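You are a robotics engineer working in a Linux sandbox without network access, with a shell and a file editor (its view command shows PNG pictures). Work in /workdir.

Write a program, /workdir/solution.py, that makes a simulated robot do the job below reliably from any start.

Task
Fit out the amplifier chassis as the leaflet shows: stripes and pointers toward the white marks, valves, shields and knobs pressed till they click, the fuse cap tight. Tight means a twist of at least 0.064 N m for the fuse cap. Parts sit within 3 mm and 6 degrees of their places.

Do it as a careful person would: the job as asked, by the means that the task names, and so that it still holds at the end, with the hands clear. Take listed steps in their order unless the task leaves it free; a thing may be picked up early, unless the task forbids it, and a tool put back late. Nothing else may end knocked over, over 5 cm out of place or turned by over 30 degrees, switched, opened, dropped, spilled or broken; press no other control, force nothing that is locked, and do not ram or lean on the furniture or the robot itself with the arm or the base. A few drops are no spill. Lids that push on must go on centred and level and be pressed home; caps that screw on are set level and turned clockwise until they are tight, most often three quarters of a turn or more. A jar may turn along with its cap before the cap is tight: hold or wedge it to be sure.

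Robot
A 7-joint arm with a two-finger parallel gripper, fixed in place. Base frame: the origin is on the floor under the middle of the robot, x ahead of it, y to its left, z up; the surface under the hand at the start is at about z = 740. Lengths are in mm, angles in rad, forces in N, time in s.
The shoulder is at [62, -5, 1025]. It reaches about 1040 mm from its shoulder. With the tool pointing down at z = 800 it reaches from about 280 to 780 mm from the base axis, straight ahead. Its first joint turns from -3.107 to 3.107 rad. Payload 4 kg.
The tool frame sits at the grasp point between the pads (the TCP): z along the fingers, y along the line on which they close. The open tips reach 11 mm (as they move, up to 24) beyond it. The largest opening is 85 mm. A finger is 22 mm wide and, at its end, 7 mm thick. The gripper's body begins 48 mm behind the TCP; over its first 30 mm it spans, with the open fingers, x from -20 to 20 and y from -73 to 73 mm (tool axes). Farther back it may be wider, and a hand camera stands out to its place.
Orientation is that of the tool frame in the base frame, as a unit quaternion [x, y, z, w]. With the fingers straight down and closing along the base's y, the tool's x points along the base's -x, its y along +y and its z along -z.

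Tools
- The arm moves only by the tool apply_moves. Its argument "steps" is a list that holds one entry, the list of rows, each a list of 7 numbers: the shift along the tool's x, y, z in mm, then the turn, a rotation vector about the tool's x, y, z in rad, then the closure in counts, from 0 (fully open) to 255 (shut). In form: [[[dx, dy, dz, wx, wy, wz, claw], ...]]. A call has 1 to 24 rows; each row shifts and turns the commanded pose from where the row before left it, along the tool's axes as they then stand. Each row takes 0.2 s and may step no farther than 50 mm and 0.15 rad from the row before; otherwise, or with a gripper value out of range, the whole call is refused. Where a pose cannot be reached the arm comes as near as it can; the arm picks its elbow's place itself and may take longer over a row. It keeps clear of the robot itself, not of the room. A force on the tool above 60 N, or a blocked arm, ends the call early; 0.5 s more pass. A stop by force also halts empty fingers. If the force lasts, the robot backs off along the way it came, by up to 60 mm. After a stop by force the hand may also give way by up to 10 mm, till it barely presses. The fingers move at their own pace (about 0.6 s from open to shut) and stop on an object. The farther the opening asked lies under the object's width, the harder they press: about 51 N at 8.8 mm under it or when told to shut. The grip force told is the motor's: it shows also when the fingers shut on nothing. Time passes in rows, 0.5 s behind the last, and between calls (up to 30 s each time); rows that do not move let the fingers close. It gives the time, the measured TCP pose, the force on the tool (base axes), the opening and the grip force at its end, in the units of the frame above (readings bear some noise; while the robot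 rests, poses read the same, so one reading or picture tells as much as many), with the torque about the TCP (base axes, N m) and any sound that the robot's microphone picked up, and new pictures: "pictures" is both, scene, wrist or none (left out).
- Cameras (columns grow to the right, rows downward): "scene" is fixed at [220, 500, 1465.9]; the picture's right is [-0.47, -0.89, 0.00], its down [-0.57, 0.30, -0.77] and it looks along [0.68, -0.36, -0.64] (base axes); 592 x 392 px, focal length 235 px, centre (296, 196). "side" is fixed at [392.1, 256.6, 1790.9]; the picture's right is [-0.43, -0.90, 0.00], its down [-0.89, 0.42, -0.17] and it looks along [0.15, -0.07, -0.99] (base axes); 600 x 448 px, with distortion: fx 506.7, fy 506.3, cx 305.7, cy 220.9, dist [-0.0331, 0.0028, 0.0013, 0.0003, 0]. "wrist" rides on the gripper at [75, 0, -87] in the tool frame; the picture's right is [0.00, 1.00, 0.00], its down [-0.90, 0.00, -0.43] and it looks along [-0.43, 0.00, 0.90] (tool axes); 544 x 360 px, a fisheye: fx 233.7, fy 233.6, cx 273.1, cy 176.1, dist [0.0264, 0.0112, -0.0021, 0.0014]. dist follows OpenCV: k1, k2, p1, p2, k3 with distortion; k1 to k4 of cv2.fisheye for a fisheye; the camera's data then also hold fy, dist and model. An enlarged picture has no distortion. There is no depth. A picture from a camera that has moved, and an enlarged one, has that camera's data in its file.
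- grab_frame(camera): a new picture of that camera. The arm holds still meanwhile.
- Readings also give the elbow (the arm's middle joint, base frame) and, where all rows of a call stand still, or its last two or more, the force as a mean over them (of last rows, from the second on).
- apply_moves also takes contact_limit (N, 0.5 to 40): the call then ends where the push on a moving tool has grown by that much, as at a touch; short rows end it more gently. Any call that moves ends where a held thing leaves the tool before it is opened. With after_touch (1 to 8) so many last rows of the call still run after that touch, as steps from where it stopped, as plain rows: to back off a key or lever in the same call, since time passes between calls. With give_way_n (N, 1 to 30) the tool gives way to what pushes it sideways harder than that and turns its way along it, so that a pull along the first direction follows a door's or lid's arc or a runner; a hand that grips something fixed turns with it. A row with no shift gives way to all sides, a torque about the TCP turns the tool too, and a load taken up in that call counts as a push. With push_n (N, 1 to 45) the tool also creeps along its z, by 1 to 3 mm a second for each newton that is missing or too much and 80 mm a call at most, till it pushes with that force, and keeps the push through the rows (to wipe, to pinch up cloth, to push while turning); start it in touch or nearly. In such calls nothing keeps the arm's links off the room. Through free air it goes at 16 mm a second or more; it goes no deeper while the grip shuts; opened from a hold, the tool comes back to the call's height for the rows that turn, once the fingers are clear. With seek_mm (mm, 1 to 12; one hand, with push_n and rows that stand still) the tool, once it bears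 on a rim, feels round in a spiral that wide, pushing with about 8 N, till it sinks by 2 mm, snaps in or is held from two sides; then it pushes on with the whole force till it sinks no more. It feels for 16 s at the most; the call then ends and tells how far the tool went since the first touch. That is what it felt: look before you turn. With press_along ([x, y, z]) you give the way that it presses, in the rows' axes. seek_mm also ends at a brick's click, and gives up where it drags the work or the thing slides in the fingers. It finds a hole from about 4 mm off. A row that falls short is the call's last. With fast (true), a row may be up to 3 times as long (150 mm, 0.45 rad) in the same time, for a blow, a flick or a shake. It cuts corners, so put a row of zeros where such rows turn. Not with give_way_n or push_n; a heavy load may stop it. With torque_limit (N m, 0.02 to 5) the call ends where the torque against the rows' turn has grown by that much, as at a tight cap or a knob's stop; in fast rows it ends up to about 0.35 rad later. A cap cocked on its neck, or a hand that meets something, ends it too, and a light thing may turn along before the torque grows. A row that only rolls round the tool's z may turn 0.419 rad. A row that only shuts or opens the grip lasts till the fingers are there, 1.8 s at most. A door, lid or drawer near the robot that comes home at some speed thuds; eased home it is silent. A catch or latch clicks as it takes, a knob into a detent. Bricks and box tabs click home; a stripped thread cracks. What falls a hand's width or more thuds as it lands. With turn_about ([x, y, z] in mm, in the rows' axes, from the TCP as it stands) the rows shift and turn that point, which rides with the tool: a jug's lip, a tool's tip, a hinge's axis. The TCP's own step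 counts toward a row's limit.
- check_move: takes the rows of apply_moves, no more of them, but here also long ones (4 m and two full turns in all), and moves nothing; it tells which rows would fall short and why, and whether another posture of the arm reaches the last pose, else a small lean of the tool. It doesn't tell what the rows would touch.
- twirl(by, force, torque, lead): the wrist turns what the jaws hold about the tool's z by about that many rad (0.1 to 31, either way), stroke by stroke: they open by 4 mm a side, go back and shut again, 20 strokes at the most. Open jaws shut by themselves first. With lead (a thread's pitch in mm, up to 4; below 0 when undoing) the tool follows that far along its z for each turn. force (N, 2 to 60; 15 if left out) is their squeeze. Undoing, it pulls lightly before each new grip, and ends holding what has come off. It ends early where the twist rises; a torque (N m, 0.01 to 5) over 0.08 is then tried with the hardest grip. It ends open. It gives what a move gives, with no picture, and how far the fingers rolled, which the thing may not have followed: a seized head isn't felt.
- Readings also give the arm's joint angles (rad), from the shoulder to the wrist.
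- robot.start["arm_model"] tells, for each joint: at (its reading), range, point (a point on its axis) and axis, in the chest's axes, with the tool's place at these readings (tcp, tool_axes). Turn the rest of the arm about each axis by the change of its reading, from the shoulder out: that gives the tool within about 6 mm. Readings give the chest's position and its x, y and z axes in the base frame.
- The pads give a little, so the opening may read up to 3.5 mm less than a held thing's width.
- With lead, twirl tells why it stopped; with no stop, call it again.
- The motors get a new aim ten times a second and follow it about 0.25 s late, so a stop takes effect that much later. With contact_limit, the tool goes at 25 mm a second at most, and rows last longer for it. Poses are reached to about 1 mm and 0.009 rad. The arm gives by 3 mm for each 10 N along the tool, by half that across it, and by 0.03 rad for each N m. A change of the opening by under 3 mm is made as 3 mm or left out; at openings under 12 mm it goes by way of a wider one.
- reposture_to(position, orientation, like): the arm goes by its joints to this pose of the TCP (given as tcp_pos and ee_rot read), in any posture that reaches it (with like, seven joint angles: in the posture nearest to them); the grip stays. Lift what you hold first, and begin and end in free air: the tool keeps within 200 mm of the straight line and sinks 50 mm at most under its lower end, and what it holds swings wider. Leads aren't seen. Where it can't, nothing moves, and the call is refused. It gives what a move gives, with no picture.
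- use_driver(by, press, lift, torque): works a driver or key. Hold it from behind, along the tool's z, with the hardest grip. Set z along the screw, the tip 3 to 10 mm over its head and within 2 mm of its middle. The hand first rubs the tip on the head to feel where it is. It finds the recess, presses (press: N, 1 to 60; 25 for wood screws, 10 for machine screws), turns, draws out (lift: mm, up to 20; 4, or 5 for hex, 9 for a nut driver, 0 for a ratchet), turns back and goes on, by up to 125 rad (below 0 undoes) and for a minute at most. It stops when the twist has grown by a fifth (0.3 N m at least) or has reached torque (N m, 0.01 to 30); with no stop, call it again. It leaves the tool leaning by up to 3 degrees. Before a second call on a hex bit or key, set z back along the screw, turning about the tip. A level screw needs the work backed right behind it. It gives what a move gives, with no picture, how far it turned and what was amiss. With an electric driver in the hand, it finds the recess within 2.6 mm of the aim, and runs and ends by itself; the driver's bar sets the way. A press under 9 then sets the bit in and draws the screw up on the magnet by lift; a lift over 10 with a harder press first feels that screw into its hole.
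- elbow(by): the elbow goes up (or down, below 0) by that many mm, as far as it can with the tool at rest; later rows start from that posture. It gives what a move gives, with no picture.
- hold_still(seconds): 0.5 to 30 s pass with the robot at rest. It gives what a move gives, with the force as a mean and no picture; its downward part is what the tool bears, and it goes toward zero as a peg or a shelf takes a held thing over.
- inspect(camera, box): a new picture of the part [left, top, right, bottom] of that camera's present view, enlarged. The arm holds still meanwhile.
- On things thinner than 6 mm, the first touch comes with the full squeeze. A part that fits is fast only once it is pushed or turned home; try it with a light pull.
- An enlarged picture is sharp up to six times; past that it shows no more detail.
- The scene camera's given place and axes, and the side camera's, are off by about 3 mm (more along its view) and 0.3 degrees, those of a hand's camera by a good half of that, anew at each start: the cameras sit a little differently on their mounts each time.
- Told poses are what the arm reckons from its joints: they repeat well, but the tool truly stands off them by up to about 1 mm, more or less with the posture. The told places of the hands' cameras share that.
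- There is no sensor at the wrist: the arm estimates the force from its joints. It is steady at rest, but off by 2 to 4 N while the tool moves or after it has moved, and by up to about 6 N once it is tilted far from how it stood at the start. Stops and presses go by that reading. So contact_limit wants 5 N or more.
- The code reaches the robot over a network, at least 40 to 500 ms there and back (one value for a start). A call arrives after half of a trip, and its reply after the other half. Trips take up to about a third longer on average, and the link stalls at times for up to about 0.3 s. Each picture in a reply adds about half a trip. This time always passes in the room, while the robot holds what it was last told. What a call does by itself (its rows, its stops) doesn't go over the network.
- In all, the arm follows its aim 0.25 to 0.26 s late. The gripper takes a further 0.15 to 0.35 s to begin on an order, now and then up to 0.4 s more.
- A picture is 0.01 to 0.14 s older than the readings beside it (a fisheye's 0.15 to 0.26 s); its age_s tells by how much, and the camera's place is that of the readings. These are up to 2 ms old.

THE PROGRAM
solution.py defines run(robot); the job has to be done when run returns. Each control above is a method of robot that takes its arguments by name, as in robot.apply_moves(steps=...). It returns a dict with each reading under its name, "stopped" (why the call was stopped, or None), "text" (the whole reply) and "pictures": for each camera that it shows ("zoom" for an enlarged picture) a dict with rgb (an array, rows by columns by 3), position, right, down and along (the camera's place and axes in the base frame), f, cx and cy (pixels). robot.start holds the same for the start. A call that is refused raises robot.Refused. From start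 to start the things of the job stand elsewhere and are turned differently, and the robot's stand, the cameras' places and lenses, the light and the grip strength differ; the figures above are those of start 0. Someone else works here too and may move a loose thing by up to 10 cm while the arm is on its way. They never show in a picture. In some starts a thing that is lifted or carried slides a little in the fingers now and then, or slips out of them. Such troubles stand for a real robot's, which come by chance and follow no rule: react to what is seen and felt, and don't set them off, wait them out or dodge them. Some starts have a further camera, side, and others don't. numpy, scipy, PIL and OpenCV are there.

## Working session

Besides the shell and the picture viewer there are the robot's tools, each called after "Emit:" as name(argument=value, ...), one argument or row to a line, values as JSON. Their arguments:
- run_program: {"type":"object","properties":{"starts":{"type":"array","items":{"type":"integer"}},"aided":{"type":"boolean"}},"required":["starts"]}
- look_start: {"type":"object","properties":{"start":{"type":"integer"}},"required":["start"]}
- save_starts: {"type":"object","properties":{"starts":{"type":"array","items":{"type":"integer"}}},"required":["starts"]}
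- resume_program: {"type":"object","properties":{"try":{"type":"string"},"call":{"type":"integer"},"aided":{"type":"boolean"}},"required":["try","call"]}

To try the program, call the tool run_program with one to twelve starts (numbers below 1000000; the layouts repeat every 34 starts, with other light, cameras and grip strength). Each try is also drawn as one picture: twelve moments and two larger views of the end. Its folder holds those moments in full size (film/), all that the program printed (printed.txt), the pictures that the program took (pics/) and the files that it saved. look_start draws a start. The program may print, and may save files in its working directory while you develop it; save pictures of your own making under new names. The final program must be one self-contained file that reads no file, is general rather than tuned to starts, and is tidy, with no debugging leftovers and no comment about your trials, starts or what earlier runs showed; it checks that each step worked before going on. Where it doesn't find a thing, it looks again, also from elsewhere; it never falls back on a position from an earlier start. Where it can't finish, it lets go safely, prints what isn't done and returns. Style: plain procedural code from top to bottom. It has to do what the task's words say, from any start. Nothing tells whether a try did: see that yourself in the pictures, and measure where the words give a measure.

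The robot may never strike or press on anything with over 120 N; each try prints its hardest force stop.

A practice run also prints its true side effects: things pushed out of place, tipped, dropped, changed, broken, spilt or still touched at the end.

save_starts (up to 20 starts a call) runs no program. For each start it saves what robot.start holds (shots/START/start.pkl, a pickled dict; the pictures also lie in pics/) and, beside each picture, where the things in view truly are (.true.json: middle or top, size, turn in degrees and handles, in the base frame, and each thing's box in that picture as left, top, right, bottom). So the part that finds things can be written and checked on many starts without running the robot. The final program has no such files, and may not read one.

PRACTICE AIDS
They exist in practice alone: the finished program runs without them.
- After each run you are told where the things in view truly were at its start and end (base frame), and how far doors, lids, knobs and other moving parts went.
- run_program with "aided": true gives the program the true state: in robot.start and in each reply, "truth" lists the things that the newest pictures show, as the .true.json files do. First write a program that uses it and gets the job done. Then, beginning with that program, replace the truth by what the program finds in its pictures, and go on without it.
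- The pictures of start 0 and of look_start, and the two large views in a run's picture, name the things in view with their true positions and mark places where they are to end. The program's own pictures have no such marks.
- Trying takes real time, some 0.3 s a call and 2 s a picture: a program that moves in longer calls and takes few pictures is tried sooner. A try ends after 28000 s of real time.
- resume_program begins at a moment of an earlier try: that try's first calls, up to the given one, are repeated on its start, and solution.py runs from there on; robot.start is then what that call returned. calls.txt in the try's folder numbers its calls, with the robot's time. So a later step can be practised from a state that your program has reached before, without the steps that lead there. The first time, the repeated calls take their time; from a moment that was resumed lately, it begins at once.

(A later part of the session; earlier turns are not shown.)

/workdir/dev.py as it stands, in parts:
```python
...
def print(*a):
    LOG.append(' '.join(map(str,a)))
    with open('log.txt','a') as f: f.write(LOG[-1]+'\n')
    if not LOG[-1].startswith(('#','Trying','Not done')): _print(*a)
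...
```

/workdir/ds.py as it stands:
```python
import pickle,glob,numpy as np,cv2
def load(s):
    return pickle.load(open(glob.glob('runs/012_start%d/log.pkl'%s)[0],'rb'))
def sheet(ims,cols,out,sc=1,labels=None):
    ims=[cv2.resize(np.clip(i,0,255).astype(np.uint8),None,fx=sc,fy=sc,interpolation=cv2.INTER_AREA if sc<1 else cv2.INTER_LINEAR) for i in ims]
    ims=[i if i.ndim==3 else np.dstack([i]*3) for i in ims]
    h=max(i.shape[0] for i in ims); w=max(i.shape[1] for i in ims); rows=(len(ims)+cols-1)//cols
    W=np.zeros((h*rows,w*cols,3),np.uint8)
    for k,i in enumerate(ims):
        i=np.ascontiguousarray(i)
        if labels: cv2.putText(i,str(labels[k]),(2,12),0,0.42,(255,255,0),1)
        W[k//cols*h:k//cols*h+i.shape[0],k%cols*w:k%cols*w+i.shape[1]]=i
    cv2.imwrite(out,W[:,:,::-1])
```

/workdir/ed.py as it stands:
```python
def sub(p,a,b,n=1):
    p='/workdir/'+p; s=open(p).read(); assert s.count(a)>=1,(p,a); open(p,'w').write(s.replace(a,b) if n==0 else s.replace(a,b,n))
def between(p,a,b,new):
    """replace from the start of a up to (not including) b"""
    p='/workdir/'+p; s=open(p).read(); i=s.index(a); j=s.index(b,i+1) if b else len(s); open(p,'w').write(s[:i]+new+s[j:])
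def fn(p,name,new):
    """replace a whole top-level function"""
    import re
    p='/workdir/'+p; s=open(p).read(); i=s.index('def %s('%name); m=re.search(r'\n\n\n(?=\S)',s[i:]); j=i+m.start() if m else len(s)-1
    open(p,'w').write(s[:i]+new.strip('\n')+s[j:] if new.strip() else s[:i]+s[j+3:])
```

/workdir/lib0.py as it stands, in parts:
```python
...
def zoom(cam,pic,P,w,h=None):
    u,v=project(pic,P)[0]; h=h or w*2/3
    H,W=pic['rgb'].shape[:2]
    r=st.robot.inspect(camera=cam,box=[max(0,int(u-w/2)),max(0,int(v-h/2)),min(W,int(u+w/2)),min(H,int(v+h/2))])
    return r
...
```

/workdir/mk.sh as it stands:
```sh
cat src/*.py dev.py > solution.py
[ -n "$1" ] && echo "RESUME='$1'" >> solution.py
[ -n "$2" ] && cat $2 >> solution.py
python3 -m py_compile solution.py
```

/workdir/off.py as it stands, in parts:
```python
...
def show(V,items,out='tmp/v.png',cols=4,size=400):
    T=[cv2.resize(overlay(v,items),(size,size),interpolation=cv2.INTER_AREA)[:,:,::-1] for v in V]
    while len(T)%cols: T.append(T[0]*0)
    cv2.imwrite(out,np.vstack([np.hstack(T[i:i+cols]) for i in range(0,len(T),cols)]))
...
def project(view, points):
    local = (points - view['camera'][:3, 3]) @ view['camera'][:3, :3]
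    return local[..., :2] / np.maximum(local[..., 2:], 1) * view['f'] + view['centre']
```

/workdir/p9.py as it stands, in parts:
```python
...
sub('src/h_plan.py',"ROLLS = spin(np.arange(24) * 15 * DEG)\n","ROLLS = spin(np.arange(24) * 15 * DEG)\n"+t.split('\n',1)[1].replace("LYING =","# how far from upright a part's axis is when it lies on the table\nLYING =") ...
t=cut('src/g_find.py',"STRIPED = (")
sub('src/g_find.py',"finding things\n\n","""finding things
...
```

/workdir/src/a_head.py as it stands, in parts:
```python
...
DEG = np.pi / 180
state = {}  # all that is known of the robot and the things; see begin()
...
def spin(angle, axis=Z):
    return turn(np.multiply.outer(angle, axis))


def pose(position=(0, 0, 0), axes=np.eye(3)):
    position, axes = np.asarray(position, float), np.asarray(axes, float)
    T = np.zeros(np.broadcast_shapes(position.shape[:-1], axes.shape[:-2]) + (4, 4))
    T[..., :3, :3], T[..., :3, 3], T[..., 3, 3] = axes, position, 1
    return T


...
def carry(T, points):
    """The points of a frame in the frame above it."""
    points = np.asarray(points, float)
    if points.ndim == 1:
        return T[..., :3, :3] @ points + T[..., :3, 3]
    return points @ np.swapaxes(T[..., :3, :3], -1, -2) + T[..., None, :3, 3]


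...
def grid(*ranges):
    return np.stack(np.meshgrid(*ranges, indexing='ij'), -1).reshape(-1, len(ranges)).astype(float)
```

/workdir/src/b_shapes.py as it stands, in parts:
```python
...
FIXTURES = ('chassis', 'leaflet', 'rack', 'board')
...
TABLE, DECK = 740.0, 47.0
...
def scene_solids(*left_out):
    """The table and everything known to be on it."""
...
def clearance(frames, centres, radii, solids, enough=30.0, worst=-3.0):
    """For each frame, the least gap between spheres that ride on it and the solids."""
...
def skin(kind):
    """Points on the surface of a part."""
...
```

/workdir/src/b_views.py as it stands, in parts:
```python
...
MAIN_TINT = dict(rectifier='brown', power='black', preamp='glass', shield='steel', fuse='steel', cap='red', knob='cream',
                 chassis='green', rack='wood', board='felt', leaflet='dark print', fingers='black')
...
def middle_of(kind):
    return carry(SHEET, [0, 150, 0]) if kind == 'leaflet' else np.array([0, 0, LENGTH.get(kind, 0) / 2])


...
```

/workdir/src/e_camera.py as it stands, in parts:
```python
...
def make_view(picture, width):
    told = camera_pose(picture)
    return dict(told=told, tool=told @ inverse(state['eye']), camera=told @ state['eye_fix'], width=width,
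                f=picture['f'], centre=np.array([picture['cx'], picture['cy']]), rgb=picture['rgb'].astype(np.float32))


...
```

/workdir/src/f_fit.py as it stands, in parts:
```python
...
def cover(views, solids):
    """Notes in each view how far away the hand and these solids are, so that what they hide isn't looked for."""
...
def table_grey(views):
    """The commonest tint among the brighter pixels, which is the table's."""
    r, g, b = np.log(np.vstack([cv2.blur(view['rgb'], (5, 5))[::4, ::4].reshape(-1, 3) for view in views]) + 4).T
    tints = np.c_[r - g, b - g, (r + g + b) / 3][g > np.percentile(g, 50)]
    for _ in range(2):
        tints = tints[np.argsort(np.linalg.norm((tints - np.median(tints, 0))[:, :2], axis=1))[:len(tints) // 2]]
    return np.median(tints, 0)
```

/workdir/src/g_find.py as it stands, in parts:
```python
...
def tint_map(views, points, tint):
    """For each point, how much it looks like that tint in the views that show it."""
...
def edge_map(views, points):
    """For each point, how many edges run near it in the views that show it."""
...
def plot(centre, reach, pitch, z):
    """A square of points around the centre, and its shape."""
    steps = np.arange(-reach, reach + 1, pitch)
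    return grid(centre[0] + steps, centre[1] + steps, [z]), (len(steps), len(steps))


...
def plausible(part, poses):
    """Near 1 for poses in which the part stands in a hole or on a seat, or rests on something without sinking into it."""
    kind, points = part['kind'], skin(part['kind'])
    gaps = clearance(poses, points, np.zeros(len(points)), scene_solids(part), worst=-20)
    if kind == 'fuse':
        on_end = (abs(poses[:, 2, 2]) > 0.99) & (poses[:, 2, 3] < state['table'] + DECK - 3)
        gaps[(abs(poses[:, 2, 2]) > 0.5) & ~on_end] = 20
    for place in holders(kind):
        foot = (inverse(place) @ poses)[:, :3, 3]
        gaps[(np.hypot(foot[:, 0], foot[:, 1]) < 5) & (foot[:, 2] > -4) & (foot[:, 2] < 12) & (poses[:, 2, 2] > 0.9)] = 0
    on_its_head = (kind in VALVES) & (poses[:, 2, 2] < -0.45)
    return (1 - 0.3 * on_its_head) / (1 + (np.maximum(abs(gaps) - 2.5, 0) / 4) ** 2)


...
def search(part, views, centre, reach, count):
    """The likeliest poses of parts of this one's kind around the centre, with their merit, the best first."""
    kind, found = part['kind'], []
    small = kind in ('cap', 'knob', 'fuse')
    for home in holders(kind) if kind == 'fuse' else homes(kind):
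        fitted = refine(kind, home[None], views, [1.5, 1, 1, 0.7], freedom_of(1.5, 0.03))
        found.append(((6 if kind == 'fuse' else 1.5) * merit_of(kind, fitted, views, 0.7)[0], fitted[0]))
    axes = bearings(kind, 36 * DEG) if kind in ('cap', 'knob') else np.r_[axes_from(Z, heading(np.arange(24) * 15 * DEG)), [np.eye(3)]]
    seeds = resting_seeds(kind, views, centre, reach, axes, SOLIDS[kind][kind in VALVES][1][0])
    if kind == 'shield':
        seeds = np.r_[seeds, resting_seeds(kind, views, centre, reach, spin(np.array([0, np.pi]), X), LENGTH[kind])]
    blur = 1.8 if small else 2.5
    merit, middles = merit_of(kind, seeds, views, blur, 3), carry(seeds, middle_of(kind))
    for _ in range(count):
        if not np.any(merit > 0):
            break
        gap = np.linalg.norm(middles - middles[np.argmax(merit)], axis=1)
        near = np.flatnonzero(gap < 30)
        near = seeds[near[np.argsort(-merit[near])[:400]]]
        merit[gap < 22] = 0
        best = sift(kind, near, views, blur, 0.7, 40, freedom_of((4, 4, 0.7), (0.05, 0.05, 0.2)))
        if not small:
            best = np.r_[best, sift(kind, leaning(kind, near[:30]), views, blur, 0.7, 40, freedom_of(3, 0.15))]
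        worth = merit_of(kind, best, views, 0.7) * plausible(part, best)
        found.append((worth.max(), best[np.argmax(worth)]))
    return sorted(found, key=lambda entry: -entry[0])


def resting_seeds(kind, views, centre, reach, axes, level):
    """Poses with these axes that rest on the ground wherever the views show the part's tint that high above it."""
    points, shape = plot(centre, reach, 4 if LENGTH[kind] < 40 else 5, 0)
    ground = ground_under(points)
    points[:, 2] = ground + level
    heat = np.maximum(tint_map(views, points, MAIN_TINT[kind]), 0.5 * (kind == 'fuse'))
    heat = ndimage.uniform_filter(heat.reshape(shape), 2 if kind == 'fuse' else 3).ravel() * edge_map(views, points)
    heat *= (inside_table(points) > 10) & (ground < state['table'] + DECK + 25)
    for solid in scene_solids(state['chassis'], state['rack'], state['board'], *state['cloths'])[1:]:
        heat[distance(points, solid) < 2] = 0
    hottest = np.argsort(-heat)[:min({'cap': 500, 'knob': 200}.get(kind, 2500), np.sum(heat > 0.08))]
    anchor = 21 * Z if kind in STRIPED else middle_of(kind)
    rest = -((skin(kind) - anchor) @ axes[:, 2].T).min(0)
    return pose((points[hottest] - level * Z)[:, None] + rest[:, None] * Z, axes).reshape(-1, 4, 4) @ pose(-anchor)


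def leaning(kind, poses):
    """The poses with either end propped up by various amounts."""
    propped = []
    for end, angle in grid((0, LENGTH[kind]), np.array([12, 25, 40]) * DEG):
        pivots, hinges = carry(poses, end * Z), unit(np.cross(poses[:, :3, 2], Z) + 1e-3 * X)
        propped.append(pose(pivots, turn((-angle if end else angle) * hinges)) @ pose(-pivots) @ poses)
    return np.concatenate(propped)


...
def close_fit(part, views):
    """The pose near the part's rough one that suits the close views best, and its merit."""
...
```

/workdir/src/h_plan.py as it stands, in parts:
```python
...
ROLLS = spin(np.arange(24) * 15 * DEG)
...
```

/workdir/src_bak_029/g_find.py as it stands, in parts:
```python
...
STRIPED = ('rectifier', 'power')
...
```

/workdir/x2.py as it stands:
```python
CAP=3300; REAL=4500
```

```bash
cd /workdir; export OMP_NUM_THREADS=1 OPENBLAS_NUM_THREADS=1; python3 - <<'EOF'
from ed import *
G='src/g_find.py'
sub(G,"""    blur = 1.8 if small else 2.5
""","""    if not small and part['hunts']:
        seeds = np.r_[seeds, propped_seeds(part, views, centre, reach)]
    blur = 1.8 if small else 2.5
""")
sub(G,"""def leaning(kind, poses):""",'''def propped_seeds(part, views, centre, reach):
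    """Poses that lean steeply from the table or the deck against something, wherever the views show the part's tint."""
    kind, seeds = part['kind'], []
    points, shape = plot(centre, reach, 5, 0)
    surface = skin(kind)
    for ground, tilt in grid(state['table'] + np.array([0, DECK]), np.array([30, 45, 60, 120, 135, 150]) * DEG):
        axes = ROLLS @ spin(tilt, Y)
        points[:, 2] = ground - ((surface - anchor_of(kind)) @ axes[0, 2]).min()
        heat = ndimage.uniform_filter(tint_map(views, points, MAIN_TINT[kind]).reshape(shape), 3).ravel() * edge_map(views, points)
        poses = pose(points[np.argsort(-heat)[:200], None], axes).reshape(-1, 4, 4) @ pose(-anchor_of(kind))
        seeds.append(poses[abs(clearance(poses, surface[::5], np.zeros(len(surface[::5])), scene_solids(part)[1:], worst=-8)) < 7])
    return np.concatenate(seeds)


def leaning(kind, poses):''')
sub(G,"""    anchor = 21 * Z if kind in STRIPED else middle_of(kind)
    rest = -((skin(kind) - anchor) @ axes[:, 2].T).min(0)
    return pose((points[hottest] - level * Z)[:, None] + rest[:, None] * Z, axes).reshape(-1, 4, 4) @ pose(-anchor)
""","""    rest = -((skin(kind) - anchor_of(kind)) @ axes[:, 2].T).min(0)
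    return pose((points[hottest] - level * Z)[:, None] + rest[:, None] * Z, axes).reshape(-1, 4, 4) @ pose(-anchor_of(kind))
""")
sub(G,"""def resting_seeds(""",'''def anchor_of(kind):
    """The point of a part around which it shows its main tint."""
    return 21 * Z if kind in STRIPED else middle_of(kind)


def resting_seeds(''')
EOF
python3 t290.py
```

```text
[640.15  56.49 787.  ] time 2.754647731781006
   0.171 [572.08 116.88 829.3 ] [ 0.56 -0.12  0.82] [1.]
   0.156 [533.06 121.8  783.09] [-0.7   0.04 -0.71] [0.66]
   0.118 [574.62 113.31 829.23] [ 0.52 -0.39  0.76] [1.]
   0.095 [550.82 145.36 821.52] [-0.15  0.81  0.57] [1.]
  close 0.13416897977055697 [572.84 121.34 826.56] [0.65 0.01 0.76]
[639.93  56.95 787.  ] time 2.86692214012146
   0.148 [ 573.16 -257.84  799.62] [0.06 0.03 1.  ] [1.]
   0.146 [571.71 117.63 832.01] [ 0.47 -0.05  0.88] [1.]
   0.137 [536.8  118.38 783.52] [-0.7  -0.   -0.72] [0.68]
   0.121 [556.13  92.95 819.5 ] [ 0.04 -0.86  0.51] [1.]
  close 0.011 [ 571.16 -259.84  797.62] [0. 0. 1.]
[639.15  56.3  787.  ] time 2.4286909103393555
   0.114 [531.21 117.07 782.5 ] [-0.7  -0.09 -0.7 ] [0.64]
   0.096 [531.9  141.17 804.93] [-0.68  0.72  0.07] [1.]
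   0.095 [ 572.76 -257.79  799.83] [0.03 0.01 1.  ] [1.]
   0.085 [545.05 -38.86 841.55] [-0.1   0.85  0.52] [1.]
  close 0.1496463929475691 [533.89 119.6  781.51] [-0.65 -0.04 -0.75]
```

```bash
cd /workdir; export OMP_NUM_THREADS=1 OPENBLAS_NUM_THREADS=1; python3 - <<'EOF'
from ed import *
G='src/g_find.py'
sub(G,"if not small and part['hunts']:","if not small and part['hunts'] > 1:")
sub(G,"(poses[:, 2, 2] < -0.45)","(poses[:, 2, 2] < (-0.9 if kind in STRIPED else -0.45))")
sub('t290.py','hunts=1','hunts=2')
EOF
python3 t290.py; grep -n "def ground_under" -A6 src/g_find.py | head -3; ls runs/033_start292/pics | grep zoom.png | awk -F_ '$1>=700' | tr '\n' ' ' | cut -c1-900; cat runs/033_start292/printed.txt; grep -c . runs/033_start292/calls.txt
```

```text
[640.15  56.49 787.  ] time 2.9827473163604736
   0.223 [533.06 121.8  783.09] [-0.7   0.04 -0.71] [0.94]
   0.171 [572.08 116.88 829.3 ] [ 0.56 -0.12  0.82] [1.]
   0.118 [574.62 113.31 829.23] [ 0.52 -0.39  0.76] [1.]
   0.095 [550.82 145.36 821.52] [-0.15  0.81  0.57] [1.]
  close 0.17031229506911108 [533.89 119.6  781.51] [-0.65 -0.04 -0.75]
[639.93  56.95 787.  ] time 3.0734353065490723
   0.195 [536.8  118.38 783.52] [-0.7  -0.   -0.72] [0.97]
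   0.148 [ 573.16 -257.84  799.62] [0.06 0.03 1.  ] [1.]
   0.146 [571.71 117.63 832.01] [ 0.47 -0.05  0.88] [1.]
   0.121 [556.13  92.95 819.5 ] [ 0.04 -0.86  0.51] [1.]
  close 0.1710151809578184 [533.9  119.61 781.48] [-0.65 -0.04 -0.76]
[639.15  56.3  787.  ] time 2.440809488296509
   0.163 [531.21 117.07 782.5 ] [-0.7  -0.09 -0.7 ] [0.92]
   0.096 [531.9  141.17 804.93] [-0.68  0.72  0.07] [1.]
   0.095 [ 572.76 -257.79  799.83] [0.03 0.01 1.  ] [1.]
   0.085 [545.05 -38.86 841.55] [-0.1   0.85  0.52] [1.]
  close 0.17157044149608752 [533.89 119.6  781.51] [-0.65 -0.04 -0.75]
77:def ground_under(points):
78-    """The height of what lies under these points."""
79-    fixed = [solid for name in ('chassis', 'rack', 'board') for solid in solids_of(state[name])]
1000_zoom.png 1003_zoom.png 1008_zoom.png 1011_zoom.png 1013_zoom.png 1016_zoom.png 1019_zoom.png 1022_zoom.png 1027_zoom.png 1030_zoom.png 1035_zoom.png 1037_zoom.png 1039_zoom.png 1041_zoom.png 1043_zoom.png 1049_zoom.png 1054_zoom.png 1058_zoom.png 1062_zoom.png 1064_zoom.png 1066_zoom.png 1068_zoom.png 1073_zoom.png 1078_zoom.png 1081_zoom.png 1083_zoom.png 1085_zoom.png 1088_zoom.png 1093_zoom.png 1099_zoom.png 1101_zoom.png 1103_zoom.png 1106_zoom.png 1109_zoom.png 1111_zoom.png 1113_zoom.png 1115_zoom.png 1117_zoom.png 1120_zoom.png 1122_zoom.png 1124_zoom.png 1126_zoom.png 1128_zoom.png 1130_zoom.png 1132_zoom.png 1134_zoom.png 1136_zoom.png 1138_zoom.png 1141_zoom.png 1144_zoom.png 1146_zoom.png 1149_zoom.png 1151_zoom.png 1153_zoom.png 1156_zoom.png 1159_zoom.png 1161_zoom.png 1163_zoom.png 1168_zoom.png 1173_zoom.png 1175_zoom.png 1178_zoom.png 1180_zoom.png 1184_zoom.png 1186
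Trying again: the shield is no longer where it was.
Trying again: the fuse would not go into its seat.
Not done: the fuse at (143, -35) on the chassis.
Not done: the cap at (143, -35) on the chassis.
1284
```

```bash
cd /workdir; export OMP_NUM_THREADS=1 OPENBLAS_NUM_THREADS=1; cat > t292.py <<'EOF'
from off import *
import os
def V(ns):
    out=[]
    for n in ns:
        f='runs/033_start292/pics/%03d_zoom.'%n; p=json.load(open(f+'json')); p['rgb']=np.array(Image.open(f+'png').convert('RGB')); out.append(make_view(p,18))
    return out
ns=sorted(int(os.path.basename(f).split('_')[0]) for f in glob.glob('runs/033_start292/pics/*zoom.png'))
P=np.array([377,271,756.]); sel=[]
for n in ns:
    if n<700: continue
    v=V([n])[0]; px=project(v,P)
    if abs(px-272).max()<150: sel.append((n,int(v['f']),int(np.linalg.norm(v['camera'][:3,3]-P))))
print(sel[:24])
ch=dict(kind='chassis',pose=pose([592,202,787],spin(-104*DEG)))
state.update(chassis=ch,rack=dict(kind='rack',pose=pose([610,475,740],spin(-90*DEG))),board=dict(kind='board',pose=pose([610,-85,740],spin(-90*DEG))),
  leaflet=dict(kind='leaflet',pose=pose(np.array([870,237,740])-96*spin(-91*DEG)[:,1],spin(-91*DEG))),cloths=[],seats=[],parts=[],outline=np.array([[200,-900],[1000,-900],[1000,900],[200,900]],np.float32))
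state['things']=[state[k] for k in FIXTURES]
N=[s[0] for s in sel]
state['grey']=table_grey(V(N[:11]))
part=dict(kind='fuse',pose=pose(P-16*Z+1),hunts=1,moves=1)
close=V(N[:3]); cover(close,scene_solids()[1:]); T,m=close_fit(part,close); print('close',m,carry(T,middle_of('fuse')),T[:3,2])
for k,reach in ((3,55),(7,120)):
    views=V(N[k:k+4]); cover(views,scene_solids()[1:])
    F=search(part,views,P,1.3*reach,4)
    for m,T in F[:3]: print('  ',round(m,3),carry(T,middle_of('fuse')),T[:3,2],plausible(part,T[None]))
show(V(N[:12]),[('fuse',F[0][1])])
EOF
python3 t292.py
```

```text
[(700, 470, 342), (702, 467, 323), (704, 471, 339)]
close 0.4113183746381966 [376.63 270.29 755.68] [-0.04  0.02  1.  ]/workdir/src/f_fit.py:114: RuntimeWarning: invalid value encountered in divide
  along, across, colours, main = (np.maximum(good, 0) + 0.4 * doubt * (np.arange(4) > 1)[:, None]) / (seen + doubt)
Traceback (most recent call last):
  File "/workdir/t292.py", line 25, in <module>
    F=search(part,views,P,1.3*reach,4)
  File "/workdir/src/g_find.py", line 131, in search
    seeds = resting_seeds(kind, views, centre, reach, axes, SOLIDS[kind][kind in VALVES][1][0])
  File "/workdir/src/g_find.py", line 164, in resting_seeds
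    heat = ndimage.uniform_filter(heat.reshape(shape), 2 if kind == 'fuse' else 3).ravel() * edge_map(views, points)
                                  ~~~~~~~~~~~~^^^^^^^
ValueError: cannot reshape array of size 1 into shape (36,36)
```

```bash
cd /workdir; export OMP_NUM_THREADS=1 OPENBLAS_NUM_THREADS=1; sed -i 's/n<700/n<660/' t292.py; python3 t292.py
```

```text
[(661, 1336, 205), (664, 1336, 214), (666, 1357, 214), (698, 470, 338), (700, 470, 342), (702, 467, 323), (704, 471, 339)]
close 0.42011865770641016 [376.06 269.8  756.88] [ 0.   -0.01  1.  ]
   0.4 [376.23 270.54 756.02] [-0.03  0.01  1.  ] [1.]
   0.195 [530.87 -52.   765.67] [ 0. -0.  1.] [1.]
   0.19 [382.9  258.98 743.18] [ 0.47 -0.88 -0.01] [1.]/workdir/src/f_fit.py:114: RuntimeWarning: invalid value encountered in divide
  along, across, colours, main = (np.maximum(good, 0) + 0.4 * doubt * (np.arange(4) > 1)[:, None]) / (seen + doubt)
Traceback (most recent call last):
  File "/workdir/t292.py", line 25, in <module>
    F=search(part,views,P,1.3*reach,4)
  File "/workdir/src/g_find.py", line 131, in search
    seeds = resting_seeds(kind, views, centre, reach, axes, SOLIDS[kind][kind in VALVES][1][0])
  File "/workdir/src/g_find.py", line 164, in resting_seeds
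    heat = ndimage.uniform_filter(heat.reshape(shape), 2 if kind == 'fuse' else 3).ravel() * edge_map(views, points)
                                  ~~~~~~~~~~~~^^^^^^^
ValueError: cannot reshape array of size 1 into shape (79,79)
```

```bash
cd /workdir; sh mk.sh "" x2.py
```

```text
(no output)
```

Emit:
run_program(
  starts=[290,287,292,294,295,296,297,298],
)

```text
start 290: the program ran to its end; ended at 1909 s after 945 calls; force stops 0; side effects: none; picture: runs/038_start290/film.png
truly, at the start (base frame, mm): amplifier chassis middle [640.0, 55.0, 789.0], turned 90.0 degrees; cartridge fuse middle [720.0, 302.0, 764.0], turned 90.0 degrees; power valve middle [698.0, -139.0, 755.0], turned 79.0 degrees; power valve middle [572.0, -258.0, 793.0], turned 90.0 degrees; rectifier valve middle [572.0, -192.0, 800.0], turned 90.0 degrees; preamp valve middle [640.0, -258.0, 783.0], turned 90.0 degrees; valve shield middle [529.0, 258.0, 759.0], turned -90.0 degrees; preamp valve middle [646.0, -151.0, 759.0], turned -29.0 degrees; valve shield middle [767.0, 300.0, 758.0], turned 0.0 degrees; preamp valve middle [708.0, -192.0, 783.0], turned 90.0 degrees; valve shield middle [608.0, 277.0, 761.0], turned -80.0 degrees; pointer knob middle [655.0, 305.0, 758.0], turned -149.0 degrees; pointer knob middle [608.0, 359.0, 758.0], turned -172.0 degrees; fuse cap middle [728.0, 412.0, 749.0], turned 39.0 degrees; amplifier leaflet middle [390.0, 101.0, 873.0], turned 89.0 degrees; shield board middle [640.0, 335.0, 749.0], turned 90.0 degrees
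truly, at the end (base frame, mm): amplifier chassis middle [640.0, 55.0, 789.0], turned 90.0 degrees; cartridge fuse middle [675.0, 198.0, 802.0], turned 90.0 degrees; power valve middle [597.0, 53.0, 831.0], turned 90.0 degrees; power valve middle [598.0, -8.0, 831.0], turned 90.0 degrees; rectifier valve middle [598.0, 116.0, 839.0], turned 90.0 degrees; preamp valve middle [675.0, -80.0, 818.0], turned -175.0 degrees; valve shield middle [675.0, -81.0, 819.0], turned 43.0 degrees; preamp valve middle [675.0, 32.0, 818.0], turned 68.0 degrees; valve shield middle [675.0, 31.0, 819.0], turned 76.0 degrees; preamp valve middle [675.0, -24.0, 818.0], turned -158.0 degrees; valve shield middle [675.0, -25.0, 819.0], turned 88.0 degrees; pointer knob middle [678.0, 145.0, 798.0], turned 90.0 degrees; pointer knob middle [678.0, 91.0, 798.0], turned 89.0 degrees; fuse cap middle [675.0, 198.0, 813.0], turned 66.0 degrees; amplifier leaflet middle [390.0, 101.0, 873.0], turned 89.0 degrees; shield board middle [639.0, 336.0, 749.0], turned 90.0 degrees
open:  t1908

start 287: the program ran to its end; ended at 1440 s after 716 calls; force stops 0; side effects: none; picture: runs/038_start287/film.png
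truly, at the start (base frame, mm): amplifier chassis middle [648.0, 67.0, 789.0], turned -170.0 degrees; power valve middle [710.0, 342.0, 793.0], turned -93.0 degrees; power valve middle [707.0, 270.0, 755.0], turned 26.0 degrees; rectifier valve middle [778.0, 339.0, 800.0], turned -93.0 degrees; preamp valve middle [758.0, 263.0, 750.0], turned -16.0 degrees; valve shield middle [654.0, -175.0, 761.0], turned 31.0 degrees; preamp valve middle [645.0, 412.0, 783.0], turned -93.0 degrees; valve shield middle [516.0, -182.0, 754.0], turned -13.0 degrees; preamp valve middle [655.0, 276.0, 750.0], turned -40.0 degrees; valve shield middle [670.0, -118.0, 761.0], turned 36.0 degrees; pointer knob middle [812.0, -168.0, 758.0], turned -39.0 degrees; pointer knob middle [680.0, -253.0, 753.0], turned 177.0 degrees; fuse cap middle [727.0, -216.0, 757.0], turned -43.0 degrees
truly, at the end (base frame, mm): amplifier chassis middle [648.0, 67.0, 789.0], turned -170.0 degrees; power valve middle [717.0, 37.0, 831.0], turned -170.0 degrees; power valve middle [657.0, 25.0, 831.0], turned -170.0 degrees; rectifier valve middle [595.0, 16.0, 839.0], turned -170.0 degrees; preamp valve middle [666.0, 106.0, 818.0], turned 99.0 degrees; valve shield middle [776.0, 124.0, 819.0], turned -65.0 degrees; preamp valve middle [721.0, 115.0, 818.0], turned 94.0 degrees; valve shield middle [666.0, 105.0, 819.0], turned 91.0 degrees; preamp valve middle [776.0, 124.0, 818.0], turned -49.0 degrees; valve shield middle [721.0, 115.0, 819.0], turned 40.0 degrees; pointer knob middle [606.0, 99.0, 798.0], turned -170.0 degrees; pointer knob middle [553.0, 89.0, 798.0], turned -170.0 degrees; fuse cap middle [501.0, 77.0, 813.0], turned -161.0 degrees; valve rack middle [712.0, 375.0, 750.0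], turned -93.0 degrees; shield board middle [709.0, -177.0, 749.0], turned -92.0 degrees; amplifier leaflet middle [972.0, 142.0, 873.0], turned -90.0 degrees
open:  t1440

start 292: the program ran to its end; ended at 1227 s after 602 calls; force stops 0; side effects: none; picture: runs/038_start292/film.png
truly, at the start (base frame, mm): amplifier chassis middle [592.0, 202.0, 789.0], turned -104.0 degrees; cartridge fuse middle [530.0, -52.0, 764.0], turned -90.0 degrees; power valve middle [610.0, 442.0, 793.0], turned -90.0 degrees; power valve middle [678.0, 508.0, 793.0], turned -90.0 degrees; rectifier valve middle [678.0, 442.0, 800.0], turned -90.0 degrees; preamp valve middle [610.0, 508.0, 783.0], turned -90.0 degrees; valve shield middle [708.0, -10.0, 759.0], turned 90.0 degrees; preamp valve middle [542.0, 508.0, 783.0], turned -90.0 degrees; valve shield middle [391.0, -28.0, 754.0], turned 159.0 degrees; preamp valve middle [542.0, 442.0, 783.0], turned -90.0 degrees; valve shield middle [510.0, -135.0, 761.0], turned 172.0 degrees; pointer knob middle [573.0, -49.0, 758.0], turned -161.0 degrees; pointer knob middle [577.0, -120.0, 758.0], turned -60.0 degrees; fuse cap middle [644.0, -49.0, 757.0], turned 0.0 degrees
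truly, at the end (base frame, mm): amplifier chassis middle [592.0, 202.0, 789.0], turned -104.0 degrees; cartridge fuse middle [524.0, 72.0, 802.0], turned -105.0 degrees; power valve middle [632.0, 194.0, 831.0], turned -104.0 degrees; power valve middle [647.0, 253.0, 831.0], turned -104.0 degrees; rectifier valve middle [617.0, 133.0, 839.0], turned -104.0 degrees; preamp valve middle [564.0, 234.0, 818.0], turned -106.0 degrees; valve shield middle [564.0, 234.0, 819.0], turned -116.0 degrees; preamp valve middle [577.0, 288.0, 818.0], turned 173.0 degrees; valve shield middle [577.0, 288.0, 819.0], turned 134.0 degrees; preamp valve middle [591.0, 342.0, 818.0], turned 156.0 degrees; valve shield middle [591.0, 342.0, 819.0], turned -167.0 degrees; pointer knob middle [546.0, 176.0, 798.0], turned -104.0 degrees; pointer knob middle [533.0, 124.0, 798.0], turned -104.0 degrees; fuse cap middle [524.0, 72.0, 813.0], turned -107.0 degrees; shield board middle [610.0, -85.0, 749.0], turned -90.0 degrees; amplifier leaflet middle [870.0, 237.0, 873.0], turned -91.0 degrees
open:  t1227

start 294: the program ran to its end; ended at 1397 s after 685 calls; force stops 0; side effects: none; picture: runs/038_start294/film.png
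truly, at the start (base frame, mm): amplifier chassis middle [660.0, 45.0, 789.0], turned -90.0 degrees; cartridge fuse middle [580.0, -202.0, 764.0], turned -90.0 degrees; power valve middle [660.0, 292.0, 793.0], turned -90.0 degrees; power valve middle [728.0, 358.0, 793.0], turned -90.0 degrees; rectifier valve middle [728.0, 292.0, 800.0], turned -90.0 degrees; preamp valve middle [660.0, 358.0, 783.0], turned -90.0 degrees; valve shield middle [701.0, -177.0, 761.0], turned 94.0 degrees; preamp valve middle [592.0, 358.0, 783.0], turned -90.0 degrees; valve shield middle [783.0, -257.0, 759.0], turned 0.0 degrees; preamp valve middle [636.0, 235.0, 750.0], turned -110.0 degrees; valve shield middle [620.0, -232.0, 761.0], turned -84.0 degrees; pointer knob middle [574.0, -277.0, 758.0], turned 147.0 degrees; pointer knob middle [602.0, -152.0, 750.0], turned -167.0 degrees; fuse cap middle [702.0, -325.0, 749.0], turned 176.0 degrees
truly, at the end (base frame, mm): amplifier chassis middle [660.0, 45.0, 789.0], turned -90.0 degrees; cartridge fuse middle [624.0, -98.0, 802.0], turned -89.0 degrees; power valve middle [701.0, 108.0, 831.0], turned -90.0 degrees; power valve middle [701.0, 47.0, 831.0], turned -90.0 degrees; rectifier valve middle [701.0, -16.0, 838.0], turned -90.0 degrees; preamp valve middle [625.0, 181.0, 818.0], turned -90.0 degrees; valve shield middle [625.0, 181.0, 819.0], turned 145.0 degrees; preamp valve middle [625.0, 125.0, 818.0], turned 176.0 degrees; valve shield middle [625.0, 125.0, 819.0], turned 65.0 degrees; preamp valve middle [625.0, 69.0, 818.0], turned -98.0 degrees; valve shield middle [625.0, 69.0, 819.0], turned -105.0 degrees; pointer knob middle [621.0, -45.0, 798.0], turned -91.0 degrees; pointer knob middle [621.0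, 9.0, 798.0], turned -90.0 degrees; fuse cap middle [625.0, -98.0, 813.0], turned -37.0 degrees; shield board middle [660.0, -235.0, 749.0], turned -90.0 degrees; amplifier leaflet middle [912.0, 134.0, 873.0], turned -87.0 degrees
open:  t1396

start 295: the program ran to its end; ended at 1389 s after 724 calls; force stops 0; side effects: none; picture: runs/038_start295/film.png
truly, at the start (base frame, mm): amplifier chassis middle [658.0, 68.0, 789.0], turned 83.0 degrees; cartridge fuse middle [720.0, 302.0, 764.0], turned 90.0 degrees; power valve middle [640.0, -192.0, 793.0], turned 90.0 degrees; power valve middle [572.0, -258.0, 793.0], turned 90.0 degrees; rectifier valve middle [578.0, -131.0, 758.0], turned -90.0 degrees; preamp valve middle [640.0, -258.0, 783.0], turned 90.0 degrees; valve shield middle [555.0, 302.0, 780.0], turned 90.0 degrees; preamp valve middle [708.0, -258.0, 783.0], turned 90.0 degrees; valve shield middle [734.0, 350.0, 761.0], turned 0.0 degrees; preamp valve middle [690.0, -122.0, 750.0], turned 93.0 degrees; valve shield middle [672.0, 315.0, 761.0], turned -142.0 degrees; pointer knob middle [598.0, 377.0, 758.0], turned -94.0 degrees; pointer knob middle [612.0, 319.0, 758.0], turned 141.0 degrees; fuse cap middle [765.0, 396.0, 749.0], turned 101.0 degrees; amplifier leaflet middle [384.0, 16.0, 873.0], turned 89.0 degrees; valve rack middle [640.0, -225.0, 750.0], turned 90.0 degrees
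truly, at the end (base frame, mm): amplifier chassis middle [658.0, 68.0, 789.0], turned 83.0 degrees; cartridge fuse middle [710.0, 206.0, 802.0], turned 86.0 degrees; power valve middle [616.0, 71.0, 831.0], turned 83.0 degrees; power valve middle [608.0, 10.0, 831.0], turned 83.0 degrees; rectifier valve middle [622.0, 133.0, 839.0], turned 83.0 degrees; preamp valve middle [683.0, -16.0, 818.0], turned 72.0 degrees; valve shield middle [690.0, 40.0, 819.0], turned 162.0 degrees; preamp valve middle [676.0, -71.0, 818.0], turned 130.0 degrees; valve shield middle [683.0, -16.0, 819.0], turned -8.0 degrees; preamp valve middle [689.0, 39.0, 818.0], turned 119.0 degrees; valve shield middle [676.0, -71.0, 819.0], turned -109.0 degrees; pointer knob middle [706.0, 153.0, 798.0], turned 83.0 degrees; pointer knob middle [700.0, 99.0, 798.0], turned 84.0 degrees; fuse cap middle [709.0, 206.0, 813.0], turned -156.0 degrees; shield board middle [640.0, 335.0, 749.0], turned 90.0 degrees; amplifier leaflet middle [384.0, 16.0, 873.0], turned 89.0 degrees
open:  t1389

start 296: the program ran to its end; ended at 1549 s after 784 calls; force stops 0; side effects: none; picture: runs/038_start296/film.png
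truly, at the start (base frame, mm): amplifier chassis middle [610.0, 145.0, 789.0], turned -90.0 degrees; power valve middle [585.0, 333.0, 783.0], turned 109.0 degrees; power valve middle [678.0, 458.0, 793.0], turned -90.0 degrees; rectifier valve middle [678.0, 392.0, 800.0], turned -90.0 degrees; preamp valve middle [610.0, 458.0, 783.0], turned -90.0 degrees; valve shield middle [674.0, -274.0, 754.0], turned 87.0 degrees; preamp valve middle [542.0, 458.0, 783.0], turned -90.0 degrees; valve shield middle [677.0, -68.0, 761.0], turned 90.0 degrees; preamp valve middle [542.0, 392.0, 783.0], turned -90.0 degrees; valve shield middle [636.0, -121.0, 761.0], turned 55.0 degrees; pointer knob middle [625.0, -58.0, 754.0], turned -34.0 degrees; pointer knob middle [696.0, -139.0, 758.0], turned 141.0 degrees; fuse cap middle [526.0, -220.0, 749.0], turned 1.0 degrees
truly, at the end (base frame, mm): amplifier chassis middle [610.0, 145.0, 789.0], turned -90.0 degrees; power valve middle [652.0, 147.0, 831.0], turned -90.0 degrees; power valve middle [652.0, 208.0, 831.0], turned -90.0 degrees; rectifier valve middle [651.0, 84.0, 838.0], turned -90.0 degrees; preamp valve middle [575.0, 169.0, 818.0], turned -92.0 degrees; valve shield middle [575.0, 281.0, 819.0], turned -86.0 degrees; preamp valve middle [576.0, 281.0, 818.0], turned 174.0 degrees; valve shield middle [575.0, 225.0, 819.0], turned -150.0 degrees; preamp valve middle [575.0, 225.0, 818.0], turned -95.0 degrees; valve shield middle [575.0, 169.0, 819.0], turned 173.0 degrees; pointer knob middle [572.0, 109.0, 798.0], turned -93.0 degrees; pointer knob middle [572.0, 55.0, 798.0], turned -90.0 degrees; fuse cap middle [575.0, 2.0, 813.0], turned 166.0 degrees; shield board middle [610.0, -135.0, 749.0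], turned -90.0 degrees; amplifier leaflet middle [865.0, 111.0, 873.0], turned -88.0 degrees; valve rack middle [610.0, 425.0, 750.0], turned -90.0 degrees
open:  t1549

start 297: the program ran to its end; ended at 1196 s after 620 calls; force stops 0; side effects: none; picture: runs/038_start297/film.png
truly, at the start (base frame, mm): amplifier chassis middle [508.0, -451.0, 789.0], turned -133.0 degrees; cartridge fuse middle [267.0, -553.0, 764.0], turned -135.0 degrees; power valve middle [673.0, -260.0, 793.0], turned -135.0 degrees; power valve middle [768.0, -261.0, 793.0], turned -135.0 degrees; rectifier valve middle [721.0, -308.0, 800.0], turned -135.0 degrees; preamp valve middle [603.0, -264.0, 750.0], turned -36.0 degrees; valve shield middle [289.0, -671.0, 761.0], turned -49.0 degrees; preamp valve middle [672.0, -165.0, 783.0], turned -135.0 degrees; valve shield middle [353.0, -727.0, 761.0], turned 37.0 degrees; preamp valve middle [625.0, -212.0, 783.0], turned -135.0 degrees; valve shield middle [306.0, -571.0, 761.0], turned 33.0 degrees; pointer knob middle [349.0, -645.0, 758.0], turned -37.0 degrees; pointer knob middle [253.0, -634.0, 758.0], turned -105.0 degrees; fuse cap middle [154.0, -602.0, 749.0], turned 94.0 degrees; shield board middle [301.0, -633.0, 749.0], turned -135.0 degrees
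truly, at the end (base frame, mm): amplifier chassis middle [508.0, -451.0, 789.0], turned -133.0 degrees; cartridge fuse middle [384.0, -531.0, 802.0], turned -132.0 degrees; power valve middle [581.0, -434.0, 831.0], turned -133.0 degrees; power valve middle [539.0, -478.0, 831.0], turned -133.0 degrees; rectifier valve middle [496.0, -524.0, 838.0], turned -133.0 degrees; preamp valve middle [498.0, -409.0, 818.0], turned 156.0 degrees; valve shield middle [537.0, -369.0, 819.0], turned 69.0 degrees; preamp valve middle [537.0, -369.0, 818.0], turned 85.0 degrees; valve shield middle [499.0, -409.0, 819.0], turned 167.0 degrees; preamp valve middle [575.0, -328.0, 818.0], turned 85.0 degrees; valve shield middle [575.0, -328.0, 819.0], turned 60.0 degrees; pointer knob middle [418.0, -490.0, 798.0], turned -133.0 degrees; pointer knob middle [455.0, -450.0, 798.0], turned -133.0 degrees; fuse cap middle [384.0, -531.0, 813.0], turned -165.0 degrees; shield board middle [301.0, -633.0, 749.0], turned -135.0 degrees; amplifier leaflet middle [686.0, -601.0, 873.0], turned -139.0 degrees
open:  t1196

start 298: the program ran to its end; ended at 2166 s after 980 calls; force stops 0; side effects: none; picture: runs/038_start298/film.png
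truly, at the start (base frame, mm): amplifier chassis middle [601.0, 151.0, 789.0], turned -89.0 degrees; power valve middle [610.0, 392.0, 793.0], turned -90.0 degrees; power valve middle [678.0, 458.0, 793.0], turned -90.0 degrees; rectifier valve middle [678.0, 392.0, 800.0], turned -90.0 degrees; preamp valve middle [610.0, 458.0, 783.0], turned -90.0 degrees; valve shield middle [636.0, -194.0, 761.0], turned -102.0 degrees; preamp valve middle [542.0, 458.0, 783.0], turned -90.0 degrees; valve shield middle [829.0, -173.0, 754.0], turned 5.0 degrees; preamp valve middle [551.0, 332.0, 750.0], turned -87.0 degrees; valve shield middle [492.0, -134.0, 760.0], turned -180.0 degrees; pointer knob middle [493.0, -42.0, 748.0], turned 151.0 degrees; pointer knob middle [607.0, -41.0, 748.0], turned 92.0 degrees; fuse cap middle [531.0, -226.0, 749.0], turned 24.0 degrees; shield board middle [610.0, -135.0, 749.0], turned -90.0 degrees
truly, at the end (base frame, mm): amplifier chassis middle [601.0, 151.0, 789.0], turned -89.0 degrees; power valve middle [643.0, 153.0, 831.0], turned -89.0 degrees; power valve middle [642.0, 214.0, 831.0], turned -89.0 degrees; rectifier valve middle [644.0, 90.0, 838.0], turned -89.0 degrees; preamp valve middle [565.0, 230.0, 817.0], turned -74.0 degrees; valve shield middle [565.0, 230.0, 819.0], turned 176.0 degrees; preamp valve middle [564.0, 286.0, 818.0], turned 179.0 degrees; valve shield middle [566.0, 174.0, 819.0], turned 84.0 degrees; preamp valve middle [566.0, 174.0, 818.0], turned 36.0 degrees; valve shield middle [564.0, 286.0, 819.0], turned -153.0 degrees; pointer knob middle [563.0, 114.0, 798.0], turned -89.0 degrees; pointer knob middle [564.0, 60.0, 798.0], turned -89.0 degrees; fuse cap middle [569.0, 7.0, 813.0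], turned 72.0 degrees; amplifier leaflet middle [862.0, 148.0, 873.0], turned -88.0 degrees; shield board middle [610.0, -135.0, 749.0], turned -90.0 degrees; valve rack middle [610.0, 425.0, 750.0], turned -90.0 degrees
open:  t2166
```

```bash
cd /workdir; export OMP_NUM_THREADS=1 OPENBLAS_NUM_THREADS=1; cp final_030.py solution.py; for s in 290 287 292 294 295 296 297 298; do echo == $s; grep -E "sought|eased|unloaded|twirl|Trying|STOP|HEARD|height False" runs/038_start$s/log.txt | cut -c1-170; done
```

```text
== 290
Trying again: the fingers did not close on the preamp as planned.
Trying again: the fingers did not close on the preamp as planned.
Trying again: the fingers did not close on the preamp as planned.
#294 c863 t1732 r2043/280 sought 0.29 [0.5  0.56] stopped in row 1: it sank and bears again, or is held from two sides; the commanded pose i [-0.1, 0.0, -0.1]
#295 c865 t1734 r2049/280 eased 0.26 [0.5  0.47] [0.4, 0.8, 2.1]
#303 c885 t1822 r2191/283 twirl 12.23 the twist at the wrist rose to the torque asked for None
== 287
#128 c357 t712 r827/86 height False  <0.3 -0.4 4.8 z(-0.00 0.01 1.00) yaw-0.1>
#133 c365 t737 r872/86 sought 1.14 [-0.06 -4.09] None [-0.4, -4.9, -3.7]
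#134 c367 t739 r876/86 eased 1.22 [-0.07 -3.99] [2.4, 4.0, 1.7]
#233 c628 t1240 r1541/144 sought -0.30 [-0.32  0.4 ] None [-0.1, -0.5, -0.8]
#234 c630 t1242 r1546/144 eased -0.28 [-0.62 -0.25] [2.9, 0.6, 1.2]
#242 c649 t1334 r1679/147 twirl 12.01 the twist at the wrist rose to the torque asked for None
== 292
Trying again: the shield is no longer where it was.
#200 c517 t1030 r1278/110 sought -0.41 [1.  0.3] None [-0.3, -0.1, -0.5]
#201 c519 t1032 r1284/110 eased -0.33 [ 0.29 -0.07] [6.0, 2.0, 2.0]
#202 c520 t1033 r1287/110 unloaded -0.33 [ 0.3  -0.12] [2.4, 0.9, 4.4]
#210 c541 t1134 r1424/113 twirl 12.39 the twist at the wrist rose to the torque asked for None
== 294
#217 c599 t1216 r1467/153 sought -0.33 [0.56 0.26] None [-1.0, 0.1, -1.0]
#218 c601 t1218 r1472/153 eased -0.33 [ 0.23 -0.14] [7.4, 0.6, 2.2]
#219 c602 t1219 r1475/153 unloaded -0.56 [ 0.08 -0.12] [3.5, 0.4, 3.5]
#227 c621 t1306 r1608/155 twirl 12.43 the twist at the wrist rose to the torque asked for None
== 295
#85 c244 t483 r573/67 height False  <0.4 -1.1 9.3 z(-0.00 0.01 1.00) yaw-1.8>
#251 c634 t1186 r1462/135 sought -0.47 [0.59 0.72] None [-1.1, -0.2, -1.1]
#252 c636 t1188 r1468/135 eased -0.22 [0.21 0.56] [14.9, -5.5, 1.5]
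#253 c637 t1189 r1470/135 unloaded -0.22 [0.23 0.55] [5.0, -3.9, 2.8]
#254 c638 t1189 r1472/135 unloaded -0.19 [0.24 0.61] [2.5, -2.8, 1.3]
#262 c662 t1296 r1614/138 twirl 12.23 the twist at the wrist rose to the torque asked for None
== 296
#141 c367 t698 r875/85 height False  <2.1 -1.1 9.1 z(-0.00 0.00 1.00) yaw0.4>
#146 c375 t714 r917/85 sought 10.39 [-1.25 -2.08] stopped in row 1: it sank and bears again, or is held from two sides; the commanded pose i [-1.1, -3.0, -1.1]
#147 c377 t716 r923/85 eased 11.66 [-1.23 -2.12] [-1.1, 0.1, 2.0]
#153 c383 t722 r939/85 height False  <2.1 -1.1 9.2 z(0.00 -0.00 1.00) yaw0.3>
#157 c389 t745 r997/86 sought 16.07 [-1.76 -2.47] None [-1.1, -2.2, -1.5]
#158 c391 t747 r1003/86 eased 18.57 [-2.65 -4.27] [-0.6, 1.5, 3.8]
#163 c396 t752 r1015/86 height False  <2.7 -1.6 16.4 z(0.00 -0.01 1.00) yaw0.7>
Trying again: the preamp would not go into its seat.
Trying again: the shield is no longer where it was.
#253 c643 t1261 r1620/155 sought -2.70 [-2.89  0.35] stopped in row 1: it sank and bears again, or is held from two sides; the commanded pose i [-2.5, 1.0, -24.5]
#254 c645 t1263 r1625/155 eased -2.85 [-2.2   0.76] [1.0, -0.8, 1.0]
#268 c680 t1335 r1712/159 sought 0.77 [0.02 0.26] stopped in row 1: it sank and bears again, or is held from two sides; the commanded pose i [-0.1, 0.4, -0.2]
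#269 c682 t1338 r1718/159 eased 1.28 [0.3  0.07] [-3.1, -1.3, 2.5]
#277 c702 t1425 r1832/161 twirl 12.60 the twist at the wrist rose to the torque asked for None
#305 c764 t1523 r1963/166 height False  <-0.4 -0.1 13.1 z(-0.00 -0.00 1.00) yaw0.0>
#310 c772 t1534 r1989/167 sought 2.65 [-2.15 -0.47] stopped in row 1: it sank and bears again, or is held from two sides; the commanded pose i [-2.0, -0.6, -10.8]
#311 c774 t1537 r1995/167 eased 3.57 [-1.53 -0.34] [-1.2, 0.3, 0.6]
== 297
#206 c535 t1013 r1269/143 sought 0.44 [-0.01  0.04] stopped in row 1: it sank and bears again, or is held from two sides; the commanded pose i [0.1, 0.5, -0.9]
#207 c537 t1016 r1274/143 eased 0.37 [-0.01  0.39] [-3.6, 5.8, 4.4]
#208 c538 t1016 r1276/143 unloaded 0.37 [-0.01  0.39] [-2.2, 3.0, 3.4]
#216 c557 t1111 r1425/146 twirl 12.13 the twist at the wrist rose to the torque asked for None
== 298
Trying again: the shield is no longer where it was.
#182 c485 t990 r1197/145 STOP apply_moves stopped in row 3: the held thing left the tool; the commanded pose is now the measured one [ 826.7 -173.3  806.2] [0.3 1.4 3. ] 
Trying again: the shield slipped out of the fingers.
#196 c534 t1115 r1320/164 STOP reposture_to the held thing left the tool; the commanded pose is now the measured one [ 361.7 -266.2  903.4] [1.7 0.7 5.3] [-1.53  0.86 -0.
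#197 c534 t1115 r1320/164 HEARD thud
Trying again: the shield slipped out of the fingers.
#243 c644 t1332 r1568/183 sought 0.87 [ 1.23 -0.41] stopped in row 1: it sank and bears again, or is held from two sides; the commanded pose i [0.9, -1.4, -3.6]
#244 c646 t1334 r1574/183 eased 0.73 [ 0.97 -0.58] [0.8, 0.4, 0.1]
#252 c666 t1434 r1719/185 twirl 12.08 the twist at the wrist rose to the torque asked for None
#265 c707 t1547 r1860/239 STOP apply_moves stopped in row 8: the held thing left the tool; the commanded pose is now the measured one [606.3 -47.9 889.6] [-1.7  0.9  0.1]
#266 c707 t1547 r1860/239 HEARD thud
Trying again: the knob slipped out of the fingers.
#284 c751 t1638 r1966/249 height False  <-0.3 0.1 12.3 z(0.00 -0.00 1.00) yaw-0.2>
#305 c809 t1750 r2109/263 STOP reposture_to the held thing left the tool; the commanded pose is now the measured one [584.7 -77.9 886.9] [-1.2  1.5  0.3] [-0.31  0.74 -0.
#306 c809 t1750 r2109/263 HEARD thud
Trying again: the knob slipped out of the fingers.
Trying again: the fingers did not close on the knob as planned.
```

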